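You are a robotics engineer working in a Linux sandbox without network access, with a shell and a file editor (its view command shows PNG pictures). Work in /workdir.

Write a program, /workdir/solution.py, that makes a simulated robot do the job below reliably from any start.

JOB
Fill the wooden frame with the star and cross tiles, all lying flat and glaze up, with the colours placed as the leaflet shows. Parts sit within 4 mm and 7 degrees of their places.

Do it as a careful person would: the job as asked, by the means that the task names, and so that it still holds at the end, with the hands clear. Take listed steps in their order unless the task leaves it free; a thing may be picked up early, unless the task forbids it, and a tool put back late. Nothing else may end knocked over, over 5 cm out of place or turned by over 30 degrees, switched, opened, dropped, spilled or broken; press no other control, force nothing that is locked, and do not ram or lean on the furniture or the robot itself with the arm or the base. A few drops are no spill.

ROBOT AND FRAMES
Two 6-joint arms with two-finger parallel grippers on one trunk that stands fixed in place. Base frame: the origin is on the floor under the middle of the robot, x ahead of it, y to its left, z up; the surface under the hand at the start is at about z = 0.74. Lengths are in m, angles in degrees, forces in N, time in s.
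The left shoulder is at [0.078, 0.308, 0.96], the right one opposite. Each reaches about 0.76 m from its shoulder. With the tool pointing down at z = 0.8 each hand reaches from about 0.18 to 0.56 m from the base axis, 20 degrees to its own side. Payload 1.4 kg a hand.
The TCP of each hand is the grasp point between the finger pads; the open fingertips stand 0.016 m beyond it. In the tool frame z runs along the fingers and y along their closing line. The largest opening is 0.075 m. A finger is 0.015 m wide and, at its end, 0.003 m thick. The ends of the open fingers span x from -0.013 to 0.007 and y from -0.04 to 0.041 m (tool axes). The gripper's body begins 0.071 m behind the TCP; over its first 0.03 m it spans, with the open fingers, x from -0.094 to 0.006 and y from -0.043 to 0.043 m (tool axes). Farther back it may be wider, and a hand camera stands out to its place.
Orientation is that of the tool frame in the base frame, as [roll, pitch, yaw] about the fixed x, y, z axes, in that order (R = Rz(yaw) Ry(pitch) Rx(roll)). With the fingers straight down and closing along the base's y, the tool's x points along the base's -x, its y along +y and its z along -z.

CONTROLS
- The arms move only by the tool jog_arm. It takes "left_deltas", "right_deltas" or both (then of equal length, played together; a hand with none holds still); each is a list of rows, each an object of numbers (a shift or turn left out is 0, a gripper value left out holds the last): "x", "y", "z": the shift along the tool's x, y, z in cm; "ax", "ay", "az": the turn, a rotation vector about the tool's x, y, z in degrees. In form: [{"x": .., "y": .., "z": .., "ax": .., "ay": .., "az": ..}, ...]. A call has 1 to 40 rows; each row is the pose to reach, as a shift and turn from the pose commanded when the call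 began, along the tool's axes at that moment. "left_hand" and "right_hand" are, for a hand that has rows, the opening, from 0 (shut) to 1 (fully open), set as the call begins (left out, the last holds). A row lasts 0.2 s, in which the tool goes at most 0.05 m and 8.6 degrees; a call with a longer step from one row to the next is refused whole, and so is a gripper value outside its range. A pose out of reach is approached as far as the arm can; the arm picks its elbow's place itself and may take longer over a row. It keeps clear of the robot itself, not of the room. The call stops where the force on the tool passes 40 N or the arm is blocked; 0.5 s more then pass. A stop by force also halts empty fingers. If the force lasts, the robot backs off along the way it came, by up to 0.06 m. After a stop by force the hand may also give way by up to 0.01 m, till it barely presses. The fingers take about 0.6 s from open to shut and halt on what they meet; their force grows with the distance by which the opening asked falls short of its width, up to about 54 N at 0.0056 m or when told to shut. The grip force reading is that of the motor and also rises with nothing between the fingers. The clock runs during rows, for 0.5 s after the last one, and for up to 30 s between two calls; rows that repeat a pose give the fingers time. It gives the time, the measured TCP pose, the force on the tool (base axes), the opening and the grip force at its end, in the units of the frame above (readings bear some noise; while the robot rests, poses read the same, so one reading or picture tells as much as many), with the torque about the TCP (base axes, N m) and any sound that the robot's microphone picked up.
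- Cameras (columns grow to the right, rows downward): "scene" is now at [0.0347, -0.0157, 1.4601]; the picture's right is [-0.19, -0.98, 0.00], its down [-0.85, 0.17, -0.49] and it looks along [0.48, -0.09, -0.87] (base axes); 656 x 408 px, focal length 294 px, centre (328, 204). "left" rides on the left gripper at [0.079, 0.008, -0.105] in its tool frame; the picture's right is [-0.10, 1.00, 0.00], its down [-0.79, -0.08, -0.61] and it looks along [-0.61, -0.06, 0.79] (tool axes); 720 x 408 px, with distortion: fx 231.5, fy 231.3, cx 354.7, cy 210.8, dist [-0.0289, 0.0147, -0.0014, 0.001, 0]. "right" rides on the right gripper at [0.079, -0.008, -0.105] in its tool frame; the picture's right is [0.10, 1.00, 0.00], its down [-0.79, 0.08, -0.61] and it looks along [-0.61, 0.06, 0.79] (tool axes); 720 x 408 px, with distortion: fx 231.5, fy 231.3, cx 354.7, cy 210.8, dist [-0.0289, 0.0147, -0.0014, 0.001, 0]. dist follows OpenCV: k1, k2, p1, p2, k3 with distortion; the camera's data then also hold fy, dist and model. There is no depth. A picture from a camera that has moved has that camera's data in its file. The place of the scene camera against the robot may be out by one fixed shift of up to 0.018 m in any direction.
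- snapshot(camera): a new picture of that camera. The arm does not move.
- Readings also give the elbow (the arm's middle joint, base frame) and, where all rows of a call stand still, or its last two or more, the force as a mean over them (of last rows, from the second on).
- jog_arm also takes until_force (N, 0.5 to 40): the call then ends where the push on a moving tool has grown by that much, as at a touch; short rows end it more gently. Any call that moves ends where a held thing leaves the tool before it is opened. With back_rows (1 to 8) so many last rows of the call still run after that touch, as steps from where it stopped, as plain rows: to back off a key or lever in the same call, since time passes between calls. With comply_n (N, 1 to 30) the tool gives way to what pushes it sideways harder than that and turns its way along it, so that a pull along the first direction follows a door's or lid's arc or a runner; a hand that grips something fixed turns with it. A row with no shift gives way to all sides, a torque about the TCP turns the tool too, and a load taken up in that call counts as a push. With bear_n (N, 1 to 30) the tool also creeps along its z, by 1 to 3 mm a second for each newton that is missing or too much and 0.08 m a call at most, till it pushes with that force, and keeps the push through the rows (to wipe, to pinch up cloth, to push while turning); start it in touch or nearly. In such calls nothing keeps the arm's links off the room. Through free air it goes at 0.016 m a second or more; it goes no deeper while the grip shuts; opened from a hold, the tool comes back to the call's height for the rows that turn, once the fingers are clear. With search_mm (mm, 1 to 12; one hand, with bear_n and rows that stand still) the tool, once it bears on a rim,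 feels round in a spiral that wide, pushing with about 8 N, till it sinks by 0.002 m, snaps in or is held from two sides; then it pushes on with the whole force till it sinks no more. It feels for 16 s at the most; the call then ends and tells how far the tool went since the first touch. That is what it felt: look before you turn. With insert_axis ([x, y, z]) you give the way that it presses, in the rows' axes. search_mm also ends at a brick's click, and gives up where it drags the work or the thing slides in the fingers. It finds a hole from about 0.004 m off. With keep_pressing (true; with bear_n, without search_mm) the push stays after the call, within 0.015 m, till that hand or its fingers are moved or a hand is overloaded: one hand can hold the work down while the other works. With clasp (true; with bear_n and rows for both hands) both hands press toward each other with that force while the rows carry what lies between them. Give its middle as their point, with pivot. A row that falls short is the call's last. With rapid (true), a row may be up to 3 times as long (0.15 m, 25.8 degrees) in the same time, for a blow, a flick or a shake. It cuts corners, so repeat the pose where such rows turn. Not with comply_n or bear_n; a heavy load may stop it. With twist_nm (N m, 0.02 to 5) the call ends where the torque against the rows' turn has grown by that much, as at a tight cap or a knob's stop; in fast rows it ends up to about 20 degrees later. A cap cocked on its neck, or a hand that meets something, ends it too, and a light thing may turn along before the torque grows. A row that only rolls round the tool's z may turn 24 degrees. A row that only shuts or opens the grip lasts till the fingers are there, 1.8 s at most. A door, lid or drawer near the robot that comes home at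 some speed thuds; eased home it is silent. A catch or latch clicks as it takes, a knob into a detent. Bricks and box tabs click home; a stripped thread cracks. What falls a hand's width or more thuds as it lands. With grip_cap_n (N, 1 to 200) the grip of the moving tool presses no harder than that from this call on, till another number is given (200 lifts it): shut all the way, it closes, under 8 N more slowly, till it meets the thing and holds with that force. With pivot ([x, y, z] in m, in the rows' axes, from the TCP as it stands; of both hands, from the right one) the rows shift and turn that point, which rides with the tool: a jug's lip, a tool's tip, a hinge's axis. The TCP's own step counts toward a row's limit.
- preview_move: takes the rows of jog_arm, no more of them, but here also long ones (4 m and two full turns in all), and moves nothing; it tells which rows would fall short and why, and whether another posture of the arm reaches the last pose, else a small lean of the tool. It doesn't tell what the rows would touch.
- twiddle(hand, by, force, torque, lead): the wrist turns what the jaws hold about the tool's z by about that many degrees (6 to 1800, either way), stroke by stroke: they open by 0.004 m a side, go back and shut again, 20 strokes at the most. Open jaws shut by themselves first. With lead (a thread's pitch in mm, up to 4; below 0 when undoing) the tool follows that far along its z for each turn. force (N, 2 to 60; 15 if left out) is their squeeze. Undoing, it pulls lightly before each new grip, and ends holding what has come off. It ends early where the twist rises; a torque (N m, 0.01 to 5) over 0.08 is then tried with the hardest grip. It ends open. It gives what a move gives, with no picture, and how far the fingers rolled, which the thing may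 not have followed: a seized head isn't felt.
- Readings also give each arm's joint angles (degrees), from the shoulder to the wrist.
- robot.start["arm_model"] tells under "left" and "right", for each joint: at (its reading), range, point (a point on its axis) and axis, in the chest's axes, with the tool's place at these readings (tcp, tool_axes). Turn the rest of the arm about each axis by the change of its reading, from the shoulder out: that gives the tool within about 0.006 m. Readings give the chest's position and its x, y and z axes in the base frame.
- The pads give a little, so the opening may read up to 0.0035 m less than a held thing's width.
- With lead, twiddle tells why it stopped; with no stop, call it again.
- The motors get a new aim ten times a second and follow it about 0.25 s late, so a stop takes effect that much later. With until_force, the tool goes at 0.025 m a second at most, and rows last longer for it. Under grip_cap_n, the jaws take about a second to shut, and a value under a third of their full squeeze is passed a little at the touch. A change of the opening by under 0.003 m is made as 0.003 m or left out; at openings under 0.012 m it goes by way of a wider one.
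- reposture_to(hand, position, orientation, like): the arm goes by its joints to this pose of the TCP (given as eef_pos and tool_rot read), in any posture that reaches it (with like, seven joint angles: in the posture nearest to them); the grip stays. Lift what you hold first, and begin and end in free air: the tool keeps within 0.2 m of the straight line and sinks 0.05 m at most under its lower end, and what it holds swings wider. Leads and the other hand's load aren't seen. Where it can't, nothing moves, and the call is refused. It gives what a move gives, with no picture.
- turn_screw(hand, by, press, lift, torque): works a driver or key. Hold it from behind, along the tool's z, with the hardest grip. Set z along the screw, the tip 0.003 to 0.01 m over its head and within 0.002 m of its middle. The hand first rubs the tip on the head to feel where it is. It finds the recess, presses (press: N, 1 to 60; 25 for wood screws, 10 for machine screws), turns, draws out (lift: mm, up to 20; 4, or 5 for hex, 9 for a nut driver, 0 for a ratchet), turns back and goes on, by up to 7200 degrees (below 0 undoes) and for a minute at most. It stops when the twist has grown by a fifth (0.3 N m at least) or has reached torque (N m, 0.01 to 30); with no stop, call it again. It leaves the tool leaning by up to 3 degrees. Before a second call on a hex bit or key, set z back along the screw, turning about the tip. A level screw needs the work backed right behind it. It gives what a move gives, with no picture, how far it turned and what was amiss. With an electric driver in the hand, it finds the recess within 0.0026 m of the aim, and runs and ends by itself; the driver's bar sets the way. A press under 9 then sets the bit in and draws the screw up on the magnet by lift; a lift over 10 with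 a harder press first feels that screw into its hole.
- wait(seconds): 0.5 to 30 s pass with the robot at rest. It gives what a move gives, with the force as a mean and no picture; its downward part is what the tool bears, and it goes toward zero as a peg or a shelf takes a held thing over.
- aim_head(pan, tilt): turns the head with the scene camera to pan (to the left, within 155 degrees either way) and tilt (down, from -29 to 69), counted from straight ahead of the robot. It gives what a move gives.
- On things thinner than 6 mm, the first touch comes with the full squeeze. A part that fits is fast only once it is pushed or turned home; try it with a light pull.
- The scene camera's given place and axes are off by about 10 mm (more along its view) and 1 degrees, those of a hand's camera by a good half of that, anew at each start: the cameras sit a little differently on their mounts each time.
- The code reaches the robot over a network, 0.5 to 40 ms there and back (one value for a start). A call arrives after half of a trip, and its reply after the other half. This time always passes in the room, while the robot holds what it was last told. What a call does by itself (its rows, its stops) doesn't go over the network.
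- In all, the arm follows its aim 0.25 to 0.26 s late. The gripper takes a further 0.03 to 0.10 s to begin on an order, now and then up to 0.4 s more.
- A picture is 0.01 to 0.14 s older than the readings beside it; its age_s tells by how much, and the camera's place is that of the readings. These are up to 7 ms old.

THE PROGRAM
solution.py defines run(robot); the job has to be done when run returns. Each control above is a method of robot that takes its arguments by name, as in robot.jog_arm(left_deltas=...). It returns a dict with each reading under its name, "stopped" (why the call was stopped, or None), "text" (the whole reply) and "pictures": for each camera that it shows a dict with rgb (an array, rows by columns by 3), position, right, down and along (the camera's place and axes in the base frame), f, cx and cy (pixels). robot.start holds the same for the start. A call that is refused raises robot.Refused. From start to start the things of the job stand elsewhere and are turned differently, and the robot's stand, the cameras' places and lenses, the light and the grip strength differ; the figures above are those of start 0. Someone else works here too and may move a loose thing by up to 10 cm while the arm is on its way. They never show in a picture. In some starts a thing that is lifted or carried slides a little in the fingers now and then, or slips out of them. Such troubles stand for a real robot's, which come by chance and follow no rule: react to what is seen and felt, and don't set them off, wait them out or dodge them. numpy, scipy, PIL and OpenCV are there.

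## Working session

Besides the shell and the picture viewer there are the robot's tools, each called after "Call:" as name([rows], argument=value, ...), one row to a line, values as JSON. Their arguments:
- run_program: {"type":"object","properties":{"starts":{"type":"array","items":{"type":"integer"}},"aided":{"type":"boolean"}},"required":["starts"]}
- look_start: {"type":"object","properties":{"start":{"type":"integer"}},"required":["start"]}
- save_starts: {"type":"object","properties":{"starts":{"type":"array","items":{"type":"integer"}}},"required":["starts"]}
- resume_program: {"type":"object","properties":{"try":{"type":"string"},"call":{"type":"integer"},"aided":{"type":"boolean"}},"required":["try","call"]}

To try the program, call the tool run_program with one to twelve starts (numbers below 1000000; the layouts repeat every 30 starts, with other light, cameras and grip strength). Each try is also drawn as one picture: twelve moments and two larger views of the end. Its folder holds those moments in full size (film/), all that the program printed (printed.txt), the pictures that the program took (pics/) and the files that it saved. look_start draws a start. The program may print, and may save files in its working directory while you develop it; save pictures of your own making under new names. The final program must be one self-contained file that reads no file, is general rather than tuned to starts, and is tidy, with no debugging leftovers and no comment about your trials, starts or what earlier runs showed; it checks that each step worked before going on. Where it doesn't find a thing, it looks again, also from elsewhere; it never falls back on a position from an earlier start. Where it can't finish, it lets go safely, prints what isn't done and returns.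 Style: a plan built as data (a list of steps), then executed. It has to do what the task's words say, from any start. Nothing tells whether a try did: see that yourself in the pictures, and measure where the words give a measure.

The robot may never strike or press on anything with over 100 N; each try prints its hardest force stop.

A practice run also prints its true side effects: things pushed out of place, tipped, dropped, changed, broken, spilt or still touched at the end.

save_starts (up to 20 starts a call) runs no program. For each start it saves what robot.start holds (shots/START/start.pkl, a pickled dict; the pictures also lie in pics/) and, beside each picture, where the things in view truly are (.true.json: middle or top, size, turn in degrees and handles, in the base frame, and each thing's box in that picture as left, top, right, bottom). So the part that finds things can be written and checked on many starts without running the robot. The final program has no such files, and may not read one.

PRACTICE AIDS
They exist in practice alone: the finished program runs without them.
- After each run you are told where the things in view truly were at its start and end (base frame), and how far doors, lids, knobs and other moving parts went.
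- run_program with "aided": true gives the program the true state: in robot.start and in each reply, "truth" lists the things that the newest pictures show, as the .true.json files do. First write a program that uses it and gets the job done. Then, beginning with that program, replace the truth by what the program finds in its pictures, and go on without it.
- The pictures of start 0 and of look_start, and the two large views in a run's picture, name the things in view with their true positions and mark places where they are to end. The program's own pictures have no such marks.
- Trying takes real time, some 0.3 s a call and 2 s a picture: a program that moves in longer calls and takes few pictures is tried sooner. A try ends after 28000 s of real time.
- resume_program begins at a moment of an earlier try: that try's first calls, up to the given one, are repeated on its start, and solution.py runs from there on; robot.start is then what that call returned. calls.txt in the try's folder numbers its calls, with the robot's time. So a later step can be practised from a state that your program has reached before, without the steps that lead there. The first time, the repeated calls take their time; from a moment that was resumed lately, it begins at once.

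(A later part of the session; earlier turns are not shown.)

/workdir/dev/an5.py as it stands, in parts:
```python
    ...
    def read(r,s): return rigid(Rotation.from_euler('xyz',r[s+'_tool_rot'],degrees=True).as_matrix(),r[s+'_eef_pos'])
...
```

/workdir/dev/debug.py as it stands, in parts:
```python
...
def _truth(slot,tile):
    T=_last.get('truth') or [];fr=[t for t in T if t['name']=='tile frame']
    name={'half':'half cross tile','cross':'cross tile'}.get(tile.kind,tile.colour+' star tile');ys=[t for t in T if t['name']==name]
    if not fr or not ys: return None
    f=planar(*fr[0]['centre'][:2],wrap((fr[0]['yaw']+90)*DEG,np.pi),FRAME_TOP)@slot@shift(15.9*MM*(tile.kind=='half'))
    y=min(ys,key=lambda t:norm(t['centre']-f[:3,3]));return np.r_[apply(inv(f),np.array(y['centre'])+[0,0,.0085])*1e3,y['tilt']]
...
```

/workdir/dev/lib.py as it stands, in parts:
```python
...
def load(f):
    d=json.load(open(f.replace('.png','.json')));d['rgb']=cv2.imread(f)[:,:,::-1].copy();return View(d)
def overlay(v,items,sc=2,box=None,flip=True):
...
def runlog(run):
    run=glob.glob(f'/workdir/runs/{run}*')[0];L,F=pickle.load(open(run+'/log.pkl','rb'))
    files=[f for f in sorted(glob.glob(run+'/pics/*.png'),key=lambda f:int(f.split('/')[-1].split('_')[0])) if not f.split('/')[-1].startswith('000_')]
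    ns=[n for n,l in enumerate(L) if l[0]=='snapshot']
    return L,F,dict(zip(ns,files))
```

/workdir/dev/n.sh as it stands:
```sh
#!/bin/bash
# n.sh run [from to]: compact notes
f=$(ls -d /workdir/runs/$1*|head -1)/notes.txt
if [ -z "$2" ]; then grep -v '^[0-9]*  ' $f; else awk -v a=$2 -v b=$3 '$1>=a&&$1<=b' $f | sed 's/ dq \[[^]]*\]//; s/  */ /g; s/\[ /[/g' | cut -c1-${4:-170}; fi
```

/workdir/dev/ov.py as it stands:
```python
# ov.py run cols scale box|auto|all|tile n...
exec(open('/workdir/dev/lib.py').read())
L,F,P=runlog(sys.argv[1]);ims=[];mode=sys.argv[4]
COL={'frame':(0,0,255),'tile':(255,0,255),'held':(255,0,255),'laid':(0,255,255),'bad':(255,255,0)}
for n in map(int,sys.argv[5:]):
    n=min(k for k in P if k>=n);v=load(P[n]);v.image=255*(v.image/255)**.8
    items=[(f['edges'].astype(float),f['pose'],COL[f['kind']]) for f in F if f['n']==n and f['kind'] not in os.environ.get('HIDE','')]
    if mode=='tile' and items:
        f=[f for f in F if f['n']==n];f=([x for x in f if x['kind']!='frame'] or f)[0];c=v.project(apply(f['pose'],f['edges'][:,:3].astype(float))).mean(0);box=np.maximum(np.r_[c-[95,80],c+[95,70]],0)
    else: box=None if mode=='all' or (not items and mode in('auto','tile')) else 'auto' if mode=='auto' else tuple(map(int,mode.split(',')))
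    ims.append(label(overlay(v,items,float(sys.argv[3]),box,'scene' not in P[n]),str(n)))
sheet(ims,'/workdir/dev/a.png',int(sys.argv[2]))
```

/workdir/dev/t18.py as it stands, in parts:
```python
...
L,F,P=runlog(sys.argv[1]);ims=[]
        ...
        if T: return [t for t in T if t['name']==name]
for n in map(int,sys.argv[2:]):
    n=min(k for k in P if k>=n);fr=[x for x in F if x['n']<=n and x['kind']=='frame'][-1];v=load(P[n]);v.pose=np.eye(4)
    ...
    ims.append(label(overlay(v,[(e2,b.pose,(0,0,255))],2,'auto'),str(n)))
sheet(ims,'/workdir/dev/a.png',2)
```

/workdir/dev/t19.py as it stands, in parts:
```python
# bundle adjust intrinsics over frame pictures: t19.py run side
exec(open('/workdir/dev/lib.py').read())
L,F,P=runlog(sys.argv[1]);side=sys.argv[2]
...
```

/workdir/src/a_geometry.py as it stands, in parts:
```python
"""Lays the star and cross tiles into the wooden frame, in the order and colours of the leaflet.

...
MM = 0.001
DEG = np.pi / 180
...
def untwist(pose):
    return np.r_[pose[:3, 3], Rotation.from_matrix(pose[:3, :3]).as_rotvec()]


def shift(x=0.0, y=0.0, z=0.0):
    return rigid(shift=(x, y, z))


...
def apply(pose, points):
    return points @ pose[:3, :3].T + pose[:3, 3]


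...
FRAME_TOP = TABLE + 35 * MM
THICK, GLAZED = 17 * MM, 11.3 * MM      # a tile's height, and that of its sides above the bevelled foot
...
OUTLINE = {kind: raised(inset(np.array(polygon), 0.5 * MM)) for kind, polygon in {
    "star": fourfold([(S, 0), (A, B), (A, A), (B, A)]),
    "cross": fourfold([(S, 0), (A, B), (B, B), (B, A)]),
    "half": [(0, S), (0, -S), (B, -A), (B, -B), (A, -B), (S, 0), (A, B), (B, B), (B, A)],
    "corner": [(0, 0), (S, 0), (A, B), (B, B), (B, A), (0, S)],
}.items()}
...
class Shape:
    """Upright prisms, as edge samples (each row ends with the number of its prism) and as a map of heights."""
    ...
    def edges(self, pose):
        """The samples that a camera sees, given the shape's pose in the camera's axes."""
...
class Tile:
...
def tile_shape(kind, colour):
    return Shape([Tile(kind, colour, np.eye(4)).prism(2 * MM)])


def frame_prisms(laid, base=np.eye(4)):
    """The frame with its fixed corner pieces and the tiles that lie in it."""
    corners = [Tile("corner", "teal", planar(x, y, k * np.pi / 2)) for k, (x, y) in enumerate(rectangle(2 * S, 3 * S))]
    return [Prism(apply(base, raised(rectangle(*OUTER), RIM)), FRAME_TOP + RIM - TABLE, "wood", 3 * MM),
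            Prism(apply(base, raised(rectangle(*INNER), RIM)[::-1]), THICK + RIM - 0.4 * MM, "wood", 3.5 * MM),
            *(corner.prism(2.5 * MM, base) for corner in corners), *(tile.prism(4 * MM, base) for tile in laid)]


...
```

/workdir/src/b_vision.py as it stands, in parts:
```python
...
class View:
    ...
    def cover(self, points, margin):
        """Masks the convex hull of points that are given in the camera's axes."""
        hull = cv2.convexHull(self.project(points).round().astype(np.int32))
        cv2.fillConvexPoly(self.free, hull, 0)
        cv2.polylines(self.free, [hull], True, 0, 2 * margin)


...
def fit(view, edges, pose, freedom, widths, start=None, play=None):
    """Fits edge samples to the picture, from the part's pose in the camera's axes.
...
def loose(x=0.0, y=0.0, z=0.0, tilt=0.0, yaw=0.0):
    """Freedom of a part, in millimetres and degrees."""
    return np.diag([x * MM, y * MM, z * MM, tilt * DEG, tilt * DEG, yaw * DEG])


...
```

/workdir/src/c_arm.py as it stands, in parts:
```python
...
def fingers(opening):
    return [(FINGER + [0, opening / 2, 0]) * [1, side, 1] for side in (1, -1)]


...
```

```bash
cd /workdir; cat > dev/t20.py <<'E'
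exec(open('/workdir/dev/t18.py').read().split('for n in map')[0])
n=int(sys.argv[2]);fr=[x for x in F if x['n']<=n and x['kind']=='frame'][-1];v=load(P[n]);v.pose=np.eye(4)
held=[x for x in F if x['n']==n and x['kind']=='held'];op=held[0]['op']
for finger in fingers(op):
    for part in (finger[:2],finger[1:]): v.cover(apply(inv(fr['cam']),part.reshape(-1,3)),2)
k=held[0]['tile'][0];v.cover(apply(held[0]['pose'],np.vstack([OUTLINE[k],OUTLINE[k]-[0,0,THICK]])),2)
laid=[Tile(k,c,p) for k,c,p in fr['laid']];shape=Shape(frame_prisms(laid));e=shape.edges(fr['pose'])
for d in (0,2,4,6):
    u=held[0]['pose'][:3,3];u=u/norm(u)
    p=shift(*u*d*MM)@fr['pose'];b=fit(v,e,p,loose(4,4,4,2,2),(3,2,2,2))
    print(d,'%.2f'%b.score,untwist(inv(b.pose)@held[0]['pose'])/np.repeat([MM,DEG],3))
v.image=255*(v.image/255)**.7
a=overlay(v,[(e,fr['pose'],(0,0,255))],4,(0,0,720,408));h,w=a.shape[:2]
cv2.imwrite('/workdir/dev/a.png',np.hstack([a[500:1500,1000:1700],a[600:1600,2180:2880]]))
E
rm -f dev/a.png; python3 dev/t20.py 022_start23 148
```

```text
0 0.59 [ -1.82  94.7   21.85  -0.29  -0.88 -89.62]
2 0.59 [ -1.85  94.69  21.86  -0.28  -0.88 -89.6 ]
4 0.37 [ -5.65  93.7   25.45  -0.07   0.07 -88.7 ]
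6 0.35 [ -5.23  93.66  25.02  -0.82  -0.85 -89.92]
```

View /workdir/dev/a.png

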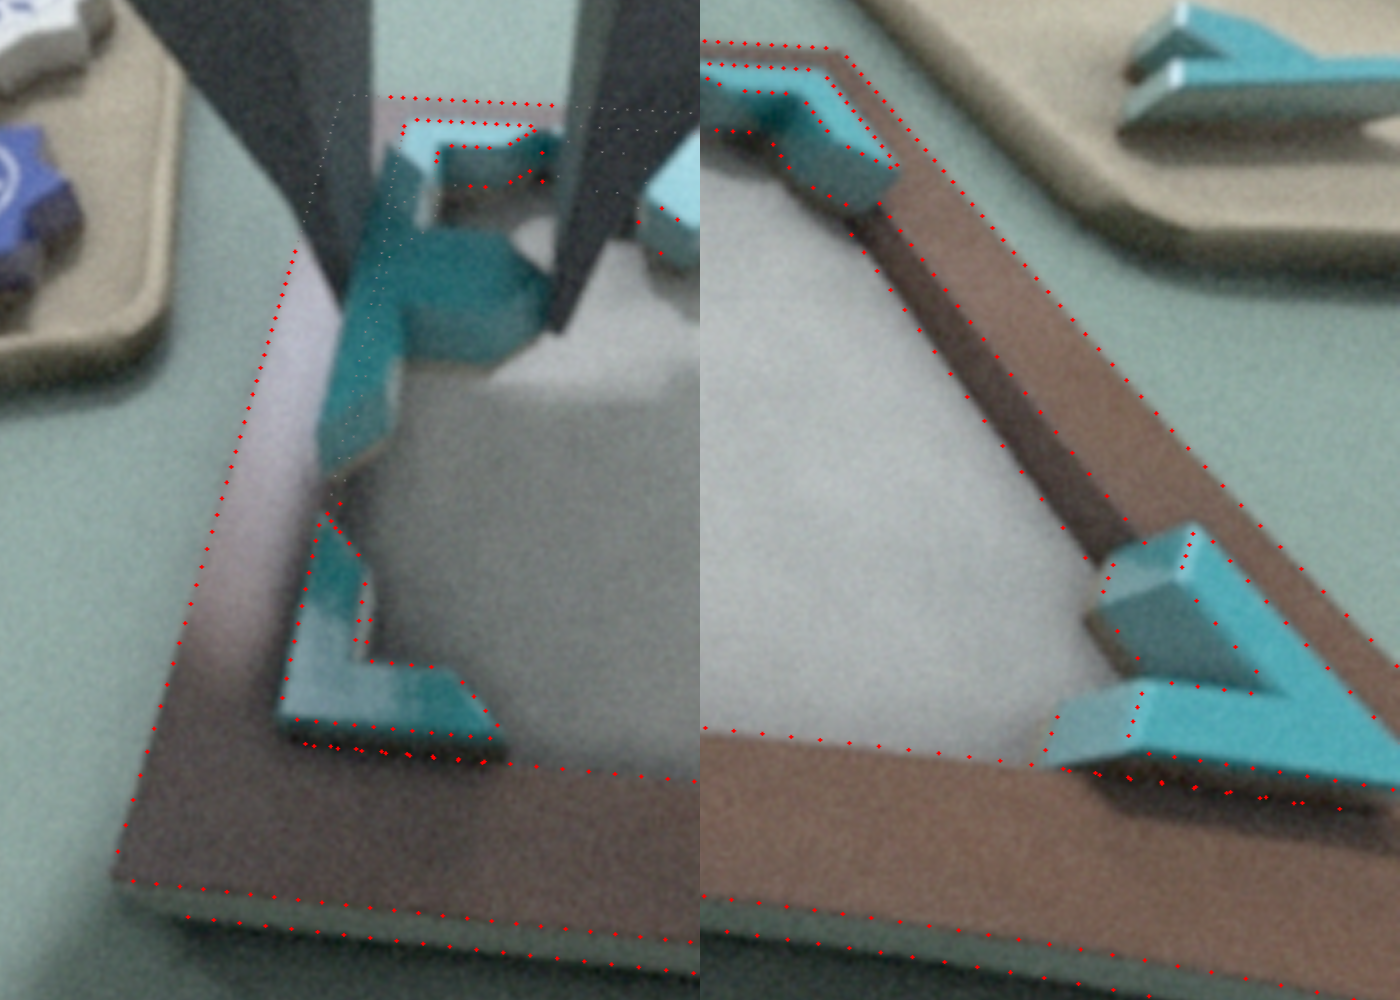

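```bash
cd /workdir; rm -f dev/a.png; HIDE=frame python3 dev/ov.py 022_start23 3 3 tile 137 139 141 93 117 148
```

```text
(no output)
```

View /workdir/dev/a.png

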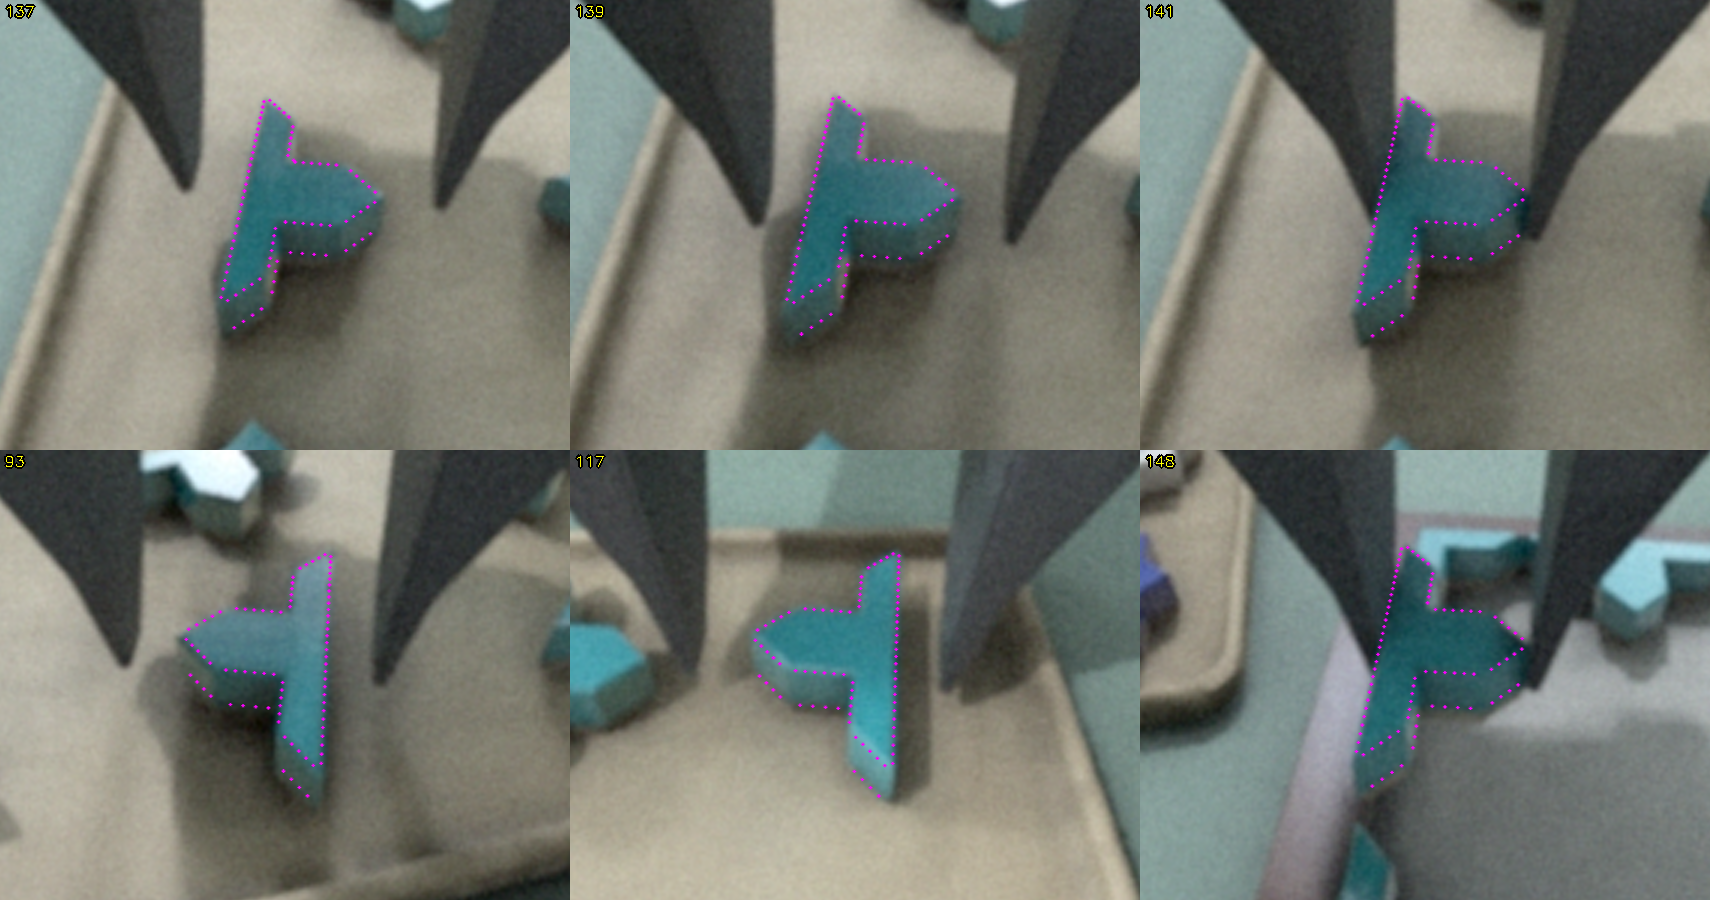

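```bash
cd /workdir; cat > dev/t21.py <<'E'
# range of tiles with and without swell: t21.py run
exec(open('/workdir/dev/lib.py').read())
L,F,P=runlog(sys.argv[1])
def masked(f):
    v=load(P[f['n']]);v.pose=np.eye(4)
    for finger in fingers(f['op']):
        for part in (finger[:2],finger[1:]): v.cover(apply(inv(f['cam']),part.reshape(-1,3)),2)
    return v
def true_z(n,kind,colour,near):
    T=L[n][2].get('truth') or [];name={'half':'half cross tile','cross':'cross tile'}.get(kind,colour+' star tile')
    ys=[t for t in T if t['name']==name]
    return max(t['centre'][2] for t in ys)+.0085 if ys else None
for f in F:
    if f['kind'] not in('tile','held') or f['n'] not in P: continue
    kind,colour=f['tile']
    if kind=='star' and len(sys.argv)<3: continue
    v=masked(f);e=tile_shape(kind,colour).edges(f['pose']);r0=norm(f['pose'][:3,3]);u=f['pose'][:3,3]/r0
    free=np.hstack([loose(1,1,0,.7,2),np.r_[f['pose'][:3,:3].T@u*5*MM,0,0,0][:,None]])
    out=np.cross(e[:,3:6],(0,0,1))*(e[:,9:10]==0)
    res=[]
    for sw in (0,.3,1):
        b=fit(v,e,f['pose'],free,(3,2.5,2,2,2,2),None,out[:,:,None]*sw*MM);res.append('%5.1f (%5.2f) %.2f'%((norm(b.pose[:3,3])-r0)*1e3,b.amounts[0]*sw,b.score))
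    fr=[x for x in F if x['n']==f['n'] and x['kind']=='frame'];t=''
    if fr and f['kind']=='held' and (z:=true_z(f['n'],kind,colour,0)):
        p=inv(fr[0]['pose'])@f['pose'];uz=(inv(fr[0]['pose'])[:3,:3]@u)[2];t='true %.1f'%((z-FRAME_TOP-apply(p,np.array([.0159*(kind=='half'),0,0]))[2])/uz*1e3)
    print(f['n'],f['kind'],kind,colour,'r %.0f'%(r0*1e3),' | '.join(res),t)
E
python3 dev/t21.py 022_start23 all
```

```text
83 tile half teal r 158   0.4 ( 0.00) 0.67 |  -0.6 (-0.11) 0.69 |  -0.7 (-0.13) 0.69 
85 tile half teal r 156   0.3 ( 0.00) 0.69 |   1.2 ( 0.16) 0.71 |   1.5 ( 0.19) 0.71 
87 tile half teal r 145   0.0 ( 0.00) 0.70 |  -2.0 (-0.23) 0.72 |  -2.3 (-0.26) 0.72 
89 tile half teal r 148   0.5 ( 0.00) 0.68 |  -1.0 (-0.19) 0.69 |  -1.3 (-0.21) 0.69 
91 tile half teal r 142  -0.3 ( 0.00) 0.68 |   1.4 ( 0.23) 0.69 |   2.0 ( 0.30) 0.69 
93 tile half teal r 146   0.2 ( 0.00) 0.67 |  -1.1 (-0.16) 0.69 |  -1.4 (-0.19) 0.69 
95 held half teal r 146  -2.8 ( 0.00) 0.73 |  -2.0 ( 0.10) 0.72 |  -1.9 ( 0.12) 0.72 
98 held half teal r 143  -0.8 ( 0.00) 0.72 |  -0.2 ( 0.06) 0.72 |  -0.1 ( 0.08) 0.72 true -0.6
100 held half teal r 143   0.7 ( 0.00) 0.67 |   0.8 ( 0.04) 0.67 |   1.1 ( 0.09) 0.68 true -0.4
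102 held half teal r 143   1.0 ( 0.00) 0.69 |   1.5 ( 0.03) 0.69 |   1.4 ( 0.05) 0.69 true -1.0
104 held half teal r 143   0.1 ( 0.00) 0.70 |   0.9 ( 0.09) 0.70 |   1.2 ( 0.13) 0.70 true -0.7
106 held half teal r 143   0.1 ( 0.00) 0.67 |   1.1 ( 0.11) 0.67 |   1.4 ( 0.15) 0.67 true -0.3
115 tile half teal r 154   0.1 ( 0.00) 0.83 |   0.4 ( 0.01) 0.84 |   0.3 ( 0.01) 0.84 
117 tile half teal r 145   0.3 ( 0.00) 0.82 |  -0.3 (-0.06) 0.82 |  -0.3 (-0.06) 0.82 
119 held half teal r 145   0.2 ( 0.00) 0.75 |  -0.3 (-0.06) 0.75 |  -0.5 (-0.08) 0.75 
123 held half teal r 146  -0.1 ( 0.00) 0.58 |  -1.0 (-0.13) 0.61 |  -1.1 (-0.18) 0.62 true 0.0
125 held half teal r 146   1.2 ( 0.00) 0.69 |   0.3 (-0.07) 0.69 |   0.1 (-0.09) 0.69 true 0.1
127 held half teal r 146   1.2 ( 0.00) 0.72 |  -0.2 (-0.17) 0.74 |  -0.4 (-0.21) 0.74 true 0.3
129 held half teal r 146   2.5 ( 0.00) 0.70 |   0.8 (-0.22) 0.73 |   0.5 (-0.29) 0.73 true -0.1
137 tile half teal r 158   0.1 ( 0.00) 0.72 |   1.0 ( 0.09) 0.72 |   1.3 ( 0.13) 0.72 
139 tile half teal r 148  -0.3 ( 0.00) 0.73 |   0.9 ( 0.13) 0.74 |   1.3 ( 0.18) 0.74 
141 held half teal r 147  -1.5 ( 0.00) 0.67 |  -0.0 ( 0.11) 0.66 |   0.4 ( 0.17) 0.66 
144 held half teal r 147  -1.3 ( 0.00) 0.62 |   0.2 ( 0.20) 0.62 |   1.8 ( 0.39) 0.63 true -4.2
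146 held half teal r 147  -1.2 ( 0.00) 0.66 |  -0.2 ( 0.13) 0.67 |   0.2 ( 0.20) 0.67 true -4.5
148 held half teal r 147  -1.6 ( 0.00) 0.68 |  -0.4 ( 0.13) 0.68 |   0.1 ( 0.18) 0.68 true -4.8
150 held half teal r 147  -1.2 ( 0.00) 0.68 |  -0.0 ( 0.15) 0.69 |   0.6 ( 0.22) 0.69 true -4.4
152 held half teal r 147  -2.6 ( 0.00) 0.63 |  -0.7 ( 0.22) 0.63 |   0.4 ( 0.35) 0.63 true -5.4
154 held half teal r 147  -1.8 ( 0.00) 0.63 |   0.3 ( 0.30) 0.65 |   1.5 ( 0.45) 0.64 true -5.1
156 held half teal r 147  -3.2 ( 0.00) 0.59 |  -0.2 ( 0.34) 0.63 |   1.1 ( 0.49) 0.62 true -5.1
165 tile star yellow r 144  -0.2 ( 0.00) 0.69 |  -0.1 ( 0.01) 0.69 |  -0.1 ( 0.01) 0.69 
167 tile star yellow r 137  -0.0 ( 0.00) 0.67 |  -0.0 ( 0.01) 0.67 |   0.0 ( 0.01) 0.67 
169 held star yellow r 138  -1.5 ( 0.00) 0.69 |  -1.4 (-0.01) 0.70 |  -1.1 (-0.01) 0.69 
182 tile star yellow r 143  -0.1 ( 0.00) 0.72 |  -0.2 ( 0.01) 0.72 |  -0.2 ( 0.01) 0.72 
184 tile star yellow r 142  -0.1 ( 0.00) 0.74 |   0.2 ( 0.05) 0.74 |   0.2 ( 0.06) 0.74 
186 tile star yellow r 138   0.2 ( 0.00) 0.72 |   0.3 ( 0.04) 0.72 |   0.4 ( 0.04) 0.72 
188 held star yellow r 138  -0.9 ( 0.00) 0.74 |  -0.7 ( 0.06) 0.74 |  -0.7 ( 0.06) 0.74 
191 held star yellow r 138  -3.0 ( 0.00) 0.64 |  -3.4 (-0.07) 0.65 |  -3.4 (-0.07) 0.65 true 1.1
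193 held star yellow r 138  -2.4 ( 0.00) 0.67 |  -2.9 (-0.09) 0.67 |  -2.9 (-0.10) 0.67 true 0.9
195 held star yellow r 138  -3.4 ( 0.00) 0.61 |  -3.8 (-0.10) 0.63 |  -3.9 (-0.10) 0.63 true 0.6
197 held star yellow r 138   0.2 ( 0.00) 0.73 |   0.2 (-0.08) 0.71 |   0.2 (-0.08) 0.72 true 0.8
199 held star yellow r 138  -2.7 ( 0.00) 0.66 |  -3.6 (-0.14) 0.67 |  -3.6 (-0.15) 0.67 true 0.4
217 tile star white r 145  -0.0 ( 0.00) 0.70 |  -0.1 (-0.02) 0.70 |  -0.1 (-0.02) 0.70 
219 tile star white r 137  -0.1 ( 0.00) 0.73 |  -0.2 (-0.03) 0.72 |  -0.3 (-0.03) 0.73 
221 held star white r 137  -0.7 ( 0.00) 0.74 |  -0.9 (-0.05) 0.73 |  -1.0 (-0.06) 0.73 
224 held star white r 137  -1.9 ( 0.00) 0.82 |  -0.8 ( 0.13) 0.83 |  -0.7 ( 0.14) 0.83 true 1.2
226 held star white r 137  -1.6 ( 0.00) 0.82 |  -0.0 ( 0.17) 0.81 |   0.1 ( 0.18) 0.81 true 1.8
228 held star white r 137  -1.6 ( 0.00) 0.83 |  -1.1 ( 0.06) 0.83 |  -1.1 ( 0.07) 0.83 true 2.2
230 held star white r 137  -1.6 ( 0.00) 0.83 |  -1.5 ( 0.01) 0.84 |  -1.5 ( 0.02) 0.84 true 2.1
232 held star white r 137  -1.4 ( 0.00) 0.83 |  -0.9 ( 0.07) 0.83 |  -0.9 ( 0.08) 0.83 true 2.2
234 held star white r 137  -1.6 ( 0.00) 0.83 |  -0.9 ( 0.10) 0.83 |  -0.8 ( 0.11) 0.83 true 1.0
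242 tile star blue r 145  -1.1 ( 0.00) 0.65 |   0.3 ( 0.32) 0.71 |   0.5 ( 0.34) 0.71 
244 tile star blue r 137  -1.2 ( 0.00) 0.62 |   0.1 ( 0.32) 0.67 |   0.2 ( 0.34) 0.67 
246 held star blue r 137  -2.4 ( 0.00) 0.65 |  -1.0 ( 0.38) 0.74 |  -0.9 ( 0.40) 0.74 
249 held star blue r 137  -4.1 ( 0.00) 0.66 |  -1.9 ( 0.34) 0.72 |  -1.9 ( 0.36) 0.72 true -0.9
251 held star blue r 137  -4.3 ( 0.00) 0.68 |  -1.9 ( 0.34) 0.74 |  -1.9 ( 0.37) 0.74 true -1.9
253 held star blue r 137  -4.8 ( 0.00) 0.62 |  -2.6 ( 0.34) 0.68 |  -2.5 ( 0.36) 0.67 true -2.7
255 held star blue r 137  -4.7 ( 0.00) 0.65 |  -2.8 ( 0.33) 0.71 |  -2.7 ( 0.36) 0.71 true -1.6
```

```bash
cd /workdir; for r in 013 014 020 022_start23; do echo $r; awk '/PICK/{if(l)print l; l=$1" "$3" "$4" "$5" "$6" "$7" t"$11" :"} / tile \(/{l=l" "$5} END{print l}' $(ls -d runs/$r*|head -1)/notes.txt; done
```

```text
013
44 right half teal (406 -320 t15 : 762.1 761.8 761.5 761.5 761.4
80 right half teal (395 -396 t5 : 763.1 762.8 762.9 762.9 763.0
014
93 right half teal (396 -334 t5 : 756.9 756.5 757.2 757.1 756.9 757.2
127 right half teal (386 -413 t5 : 757.5 757.3 757.2 757.7
161 right half teal (475 -323 t5 : 754.5 755.1 754.8 755.9 756.5 756.6 756.6 757.0
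205 left star yellow (475 332 t5 : 763.0 762.9 762.7 762.7 762.5
236 left star white (476 236 t5 : 761.7 761.7 761.7 762.0 762.2
298 left star white (489 417 t10 :
020
69 right half teal (396 -329 t5 : 760.1 760.5
97 right half teal (381 -406 t5 : 758.6 758.6
123 right half teal (473 -215 t5 : 755.0 755.3 755.9
156 left star yellow (394 332 t5 : 762.8 762.8 763.0
188 left star white (476 240 t5 : 762.8 763.1
217 left star blue (392 249 t10 : 758.3 758.9 759.2 759.1
250 right half teal (460 -404 t0 : 757.3 758.4 758.8 759.8 759.6 759.4
286 right cross teal (380 -231 t5 :
292 right cross teal (565 -277 t20 : 758.2 758.1 758.1 758.0
327 left cross teal (582 274 t15 : 761.2 761.5 761.6 761.4
373 left star blue (404 429 t5 : 758.8 759.4 759.8
402 left star white (486 417 t5 : 766.2 766.6 766.5 766.7
451 left star yellow (475 340 t5 :
461 left star yellow (476 339 t10 :
472 left star yellow (473 339 t10 : 764.2 764.8 765.4
521 right half teal (477 -323 t5 : 756.4 756.9
551 right half teal (383 -230 t5 : 755.9 756.0 756.1 756.5
022_start23
78 right half teal (382 -335 t5 : 760.4 760.5 760.8 760.7 761.3 761.2
110 right half teal (360 -410 t5 : 761.5 761.5
133 right half teal (466 -233 t5 : 756.9 757.6
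160 left star yellow (402 266 t5 : 760.3 760.0
178 left star yellow (365 157 t5 : 767.0 767.5 767.0
203 left star white (482 359 t5 :
213 left star white (509 209 t15 : 764.7 764.6
238 left star blue (399 373 t10 : 758.6 759.3
262 right half teal (398 -94 t30 :
```

```bash
cd /workdir; dev/n.sh 022_start23 189 259 175 | grep -v spot | grep -v ' tile (' | grep -v 'held' | sed 's/bias.*//' | awk '$1<204||$1>221&&$1<239||$1>246'
```

```text
189 INSERT (32 64 0.0 0.0) aside [-2.0 0.5] q [-37 45 87 43 90 -7]
191 frame (343 -7 775.0 -7.6) sc 0.72 seen 0.72 OFF [-2.7 6.1 40.3 0.9 0.5 0.5] miss 7.1 T[-2.8 5.9 39.5 0.0]
192 move l 8 want [-0.4 1.3 1.7 -3.9 0.5 0.0] err [0.1 0.3 -0.4 -0.0 -0.0 0.0] rtz [1.8 0.5 -0.4] 
193 frame (343 -7 775.0 -7.6) sc 0.69 seen 0.70 OFF [-0.5 0.6 24.2 -0.7 -0.3 0.3] miss 0.8 T[-1.0 1.2 23.5 1.0]
194 move l 3 want [0.0 0.5 0.0 -0.1 0.3 0.2] err [-0.0 0.2 0.1 -0.1 -0.3 -0.1] rtz [-0.3 0.7 -1.6] 
195 frame (343 -7 775.0 -7.6) sc 0.70 seen 0.69 OFF [-1.7 1.3 18.9 -0.1 0.1 0.3] miss 2.3 T[-2.0 1.0 18.5 1.0]
196 move l 3 want [0.0 1.5 0.0 -1.1 0.3 0.3] err [0.1 -0.0 0.1 0.2 0.1 0.0] rtz [-1.2 0.2 0.0] 
197 frame (342 -7 775.0 -7.6) sc 0.71 seen 0.69 OFF [-2.7 1.1 8.1 0.0 1.4 -0.1] miss 3.3 T[-3.0 0.8 7.5 1.0]
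197 SEAT lowest 8.2 snug [0.8 0.8]
198 move l 3 want [0.0 0.0 0.0 -0.7 -0.5 -0.1] err [0.0 -0.1 0.1 0.1 -0.1 -0.0] rtz [-1.0 0.5 0.1] 
199 frame (342 -7 775.0 -7.5) sc 0.68 seen 0.69 OFF [-0.3 1.0 7.8 -0.1 0.5 -0.1] miss 1.1 T[-1.0 1.2 7.5 1.0]
203 frame (344 -6 775.0 -7.5) sc 0.73 seen 0.88 
203 MEASURE star (32 64 0.0 0.0) [-0.1 0.5 0.0 0.0 0.0 0.0] T[-1.0 1.2 -0.5 0.0] sc 0.87
203 ROUTE 0.6
203 PICK left star white (482 359 760.9 16.8) tilt 5 w 55 op 75 cost 0.1 q [7 50 81 44 91 13]
222 INSERT (32 0 0.0 -45.0) aside [-1.5 0.7] q [-45 44 89 33 86 -14]
224 frame (343 -6 775.0 -7.1) sc 0.65 seen 0.62 OFF [-8.4 -0.3 32.2 -0.6 2.5 -0.6] miss 9.3 T[-8.0 -0.0 31.5 1.0]
225 move l 8 want [-0.2 -0.2 2.6 -4.9 -0.5 -0.7] err [-0.0 0.2 -0.4 0.4 0.0 0.2] rtz [0.4 -0.0 0.4] 
226 frame (343 -6 775.0 -6.9) sc 0.68 seen 0.61 OFF [-1.9 -1.0 23.6 -0.0 0.2 -0.1] miss 2.2 T[-1.6 0.4 22.5 1.0]
227 move l 3 want [0.0 2.1 0.0 -1.4 -0.2 -0.0] err [0.0 -0.0 0.2 -0.4 0.0 0.1] rtz [1.0 0.3 -0.3] 
228 frame (342 -6 775.0 -6.9) sc 0.70 seen 0.61 OFF [-0.8 0.2 9.9 -0.1 -0.1 -0.7] miss 1.1 T[-0.2 0.6 8.5 1.0]
228 SEAT lowest 8.4 snug [0.8 0.8]
229 move l 3 want [0.0 0.2 0.0 -0.5 -0.3 -0.6] err [0.0 0.2 0.0 0.2 -0.0 0.1] rtz [-1.9 0.5 -1.8] 
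230 frame (342 -6 775.0 -6.8) sc 0.71 seen 0.62 OFF [-1.1 0.6 6.9 0.5 0.2 0.1] miss 1.4 T[-1.1 1.2 5.5 1.0]
231 move l 3 want [0.0 -0.2 0.0 -0.2 0.1 0.1] err [0.1 0.1 -0.1 0.3 0.1 -0.0] rtz [-1.0 0.2 -0.6] 
232 frame (343 -5 775.0 -6.8) sc 0.70 seen 0.62 OFF [-1.0 0.8 6.9 -0.1 0.1 -0.4] miss 1.5 T[-1.1 1.2 5.5 1.0]
233 move l 3 want [0.0 -0.2 0.0 -0.6 -0.0 -0.4] err [-0.0 0.1 0.1 0.4 -0.1 -0.1] rtz [-2.6 0.2 -1.3] 
234 frame (343 -5 775.0 -6.7) sc 0.72 seen 0.62 OFF [-0.0 0.6 7.1 -0.4 -0.2 0.0] miss 0.5 T[0.3 1.5 6.5 1.0]
238 frame (343 -6 775.0 -6.9) sc 0.67 seen 0.76 
238 MEASURE star (32 0 0.0 -45.0) [-0.4 -0.5 0.0 0.0 0.0 -0.1] T[-0.8 -0.2 -0.5 0.0] sc 0.86
238 ROUTE 0.8
238 PICK left star blue (399 373 762.9 28.3) tilt 10 w 55 op 75 cost 0.1 q [12 31 114 24 91 6]
247 INSERT (32 -64 0.0 0.0) aside [-1.5 0.2] q [-50 55 67 47 87 -19]
249 frame (341 -4 775.0 -6.9) sc 0.66 seen 0.55 OFF [-4.5 3.6 34.9 2.1 0.6 -0.1] miss 6.3 T[-5.4 4.9 35.5 2.0]
250 move l 8 want [0.4 -0.3 3.1 -4.7 1.1 0.1] err [0.0 0.2 -0.4 0.2 -0.2 0.0] rtz [0.8 1.1 0.3] 
251 frame (341 -2 775.0 -6.8) sc 0.66 seen 0.52 OFF [-1.1 -0.3 23.2 0.4 0.0 -0.5] miss 1.3 T[-2.7 1.3 24.5 1.0]
252 move l 3 want [0.0 1.6 0.0 -0.9 -0.3 -0.4] err [-0.1 -0.2 0.7 -0.6 -0.1 -0.0] rtz [-1.0 -0.5 -1.6] 
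253 frame (341 -2 775.0 -6.9) sc 0.69 seen 0.52 OFF [-1.4 0.3 9.7 1.1 0.1 0.0] miss 1.5 T[-2.9 2.3 11.5 1.0]
253 SEAT lowest 10.3 snug [1.1 0.0]
254 move l 3 want [0.0 0.0 0.0 -0.5 -0.4 0.1] err [-0.1 -0.1 0.1 -0.3 0.1 0.0] rtz [1.0 -0.8 0.1] 
255 frame (341 -2 775.0 -7.1) sc 0.69 seen 0.50 OFF [1.3 -0.9 9.5 0.9 -0.7 0.1] miss 1.7 T[0.4 0.9 10.5 1.0]
259 frame (340 -3 775.0 -7.0) sc 0.66 seen 0.70 
259 MEASURE star (32 -64 0.0 0.0) [0.3 -0.7 0.0 0.0 0.0 -0.9] T[-0.6 0.7 -0.5 0.0] sc 0.55 0.58
259 ROUTE inf
```

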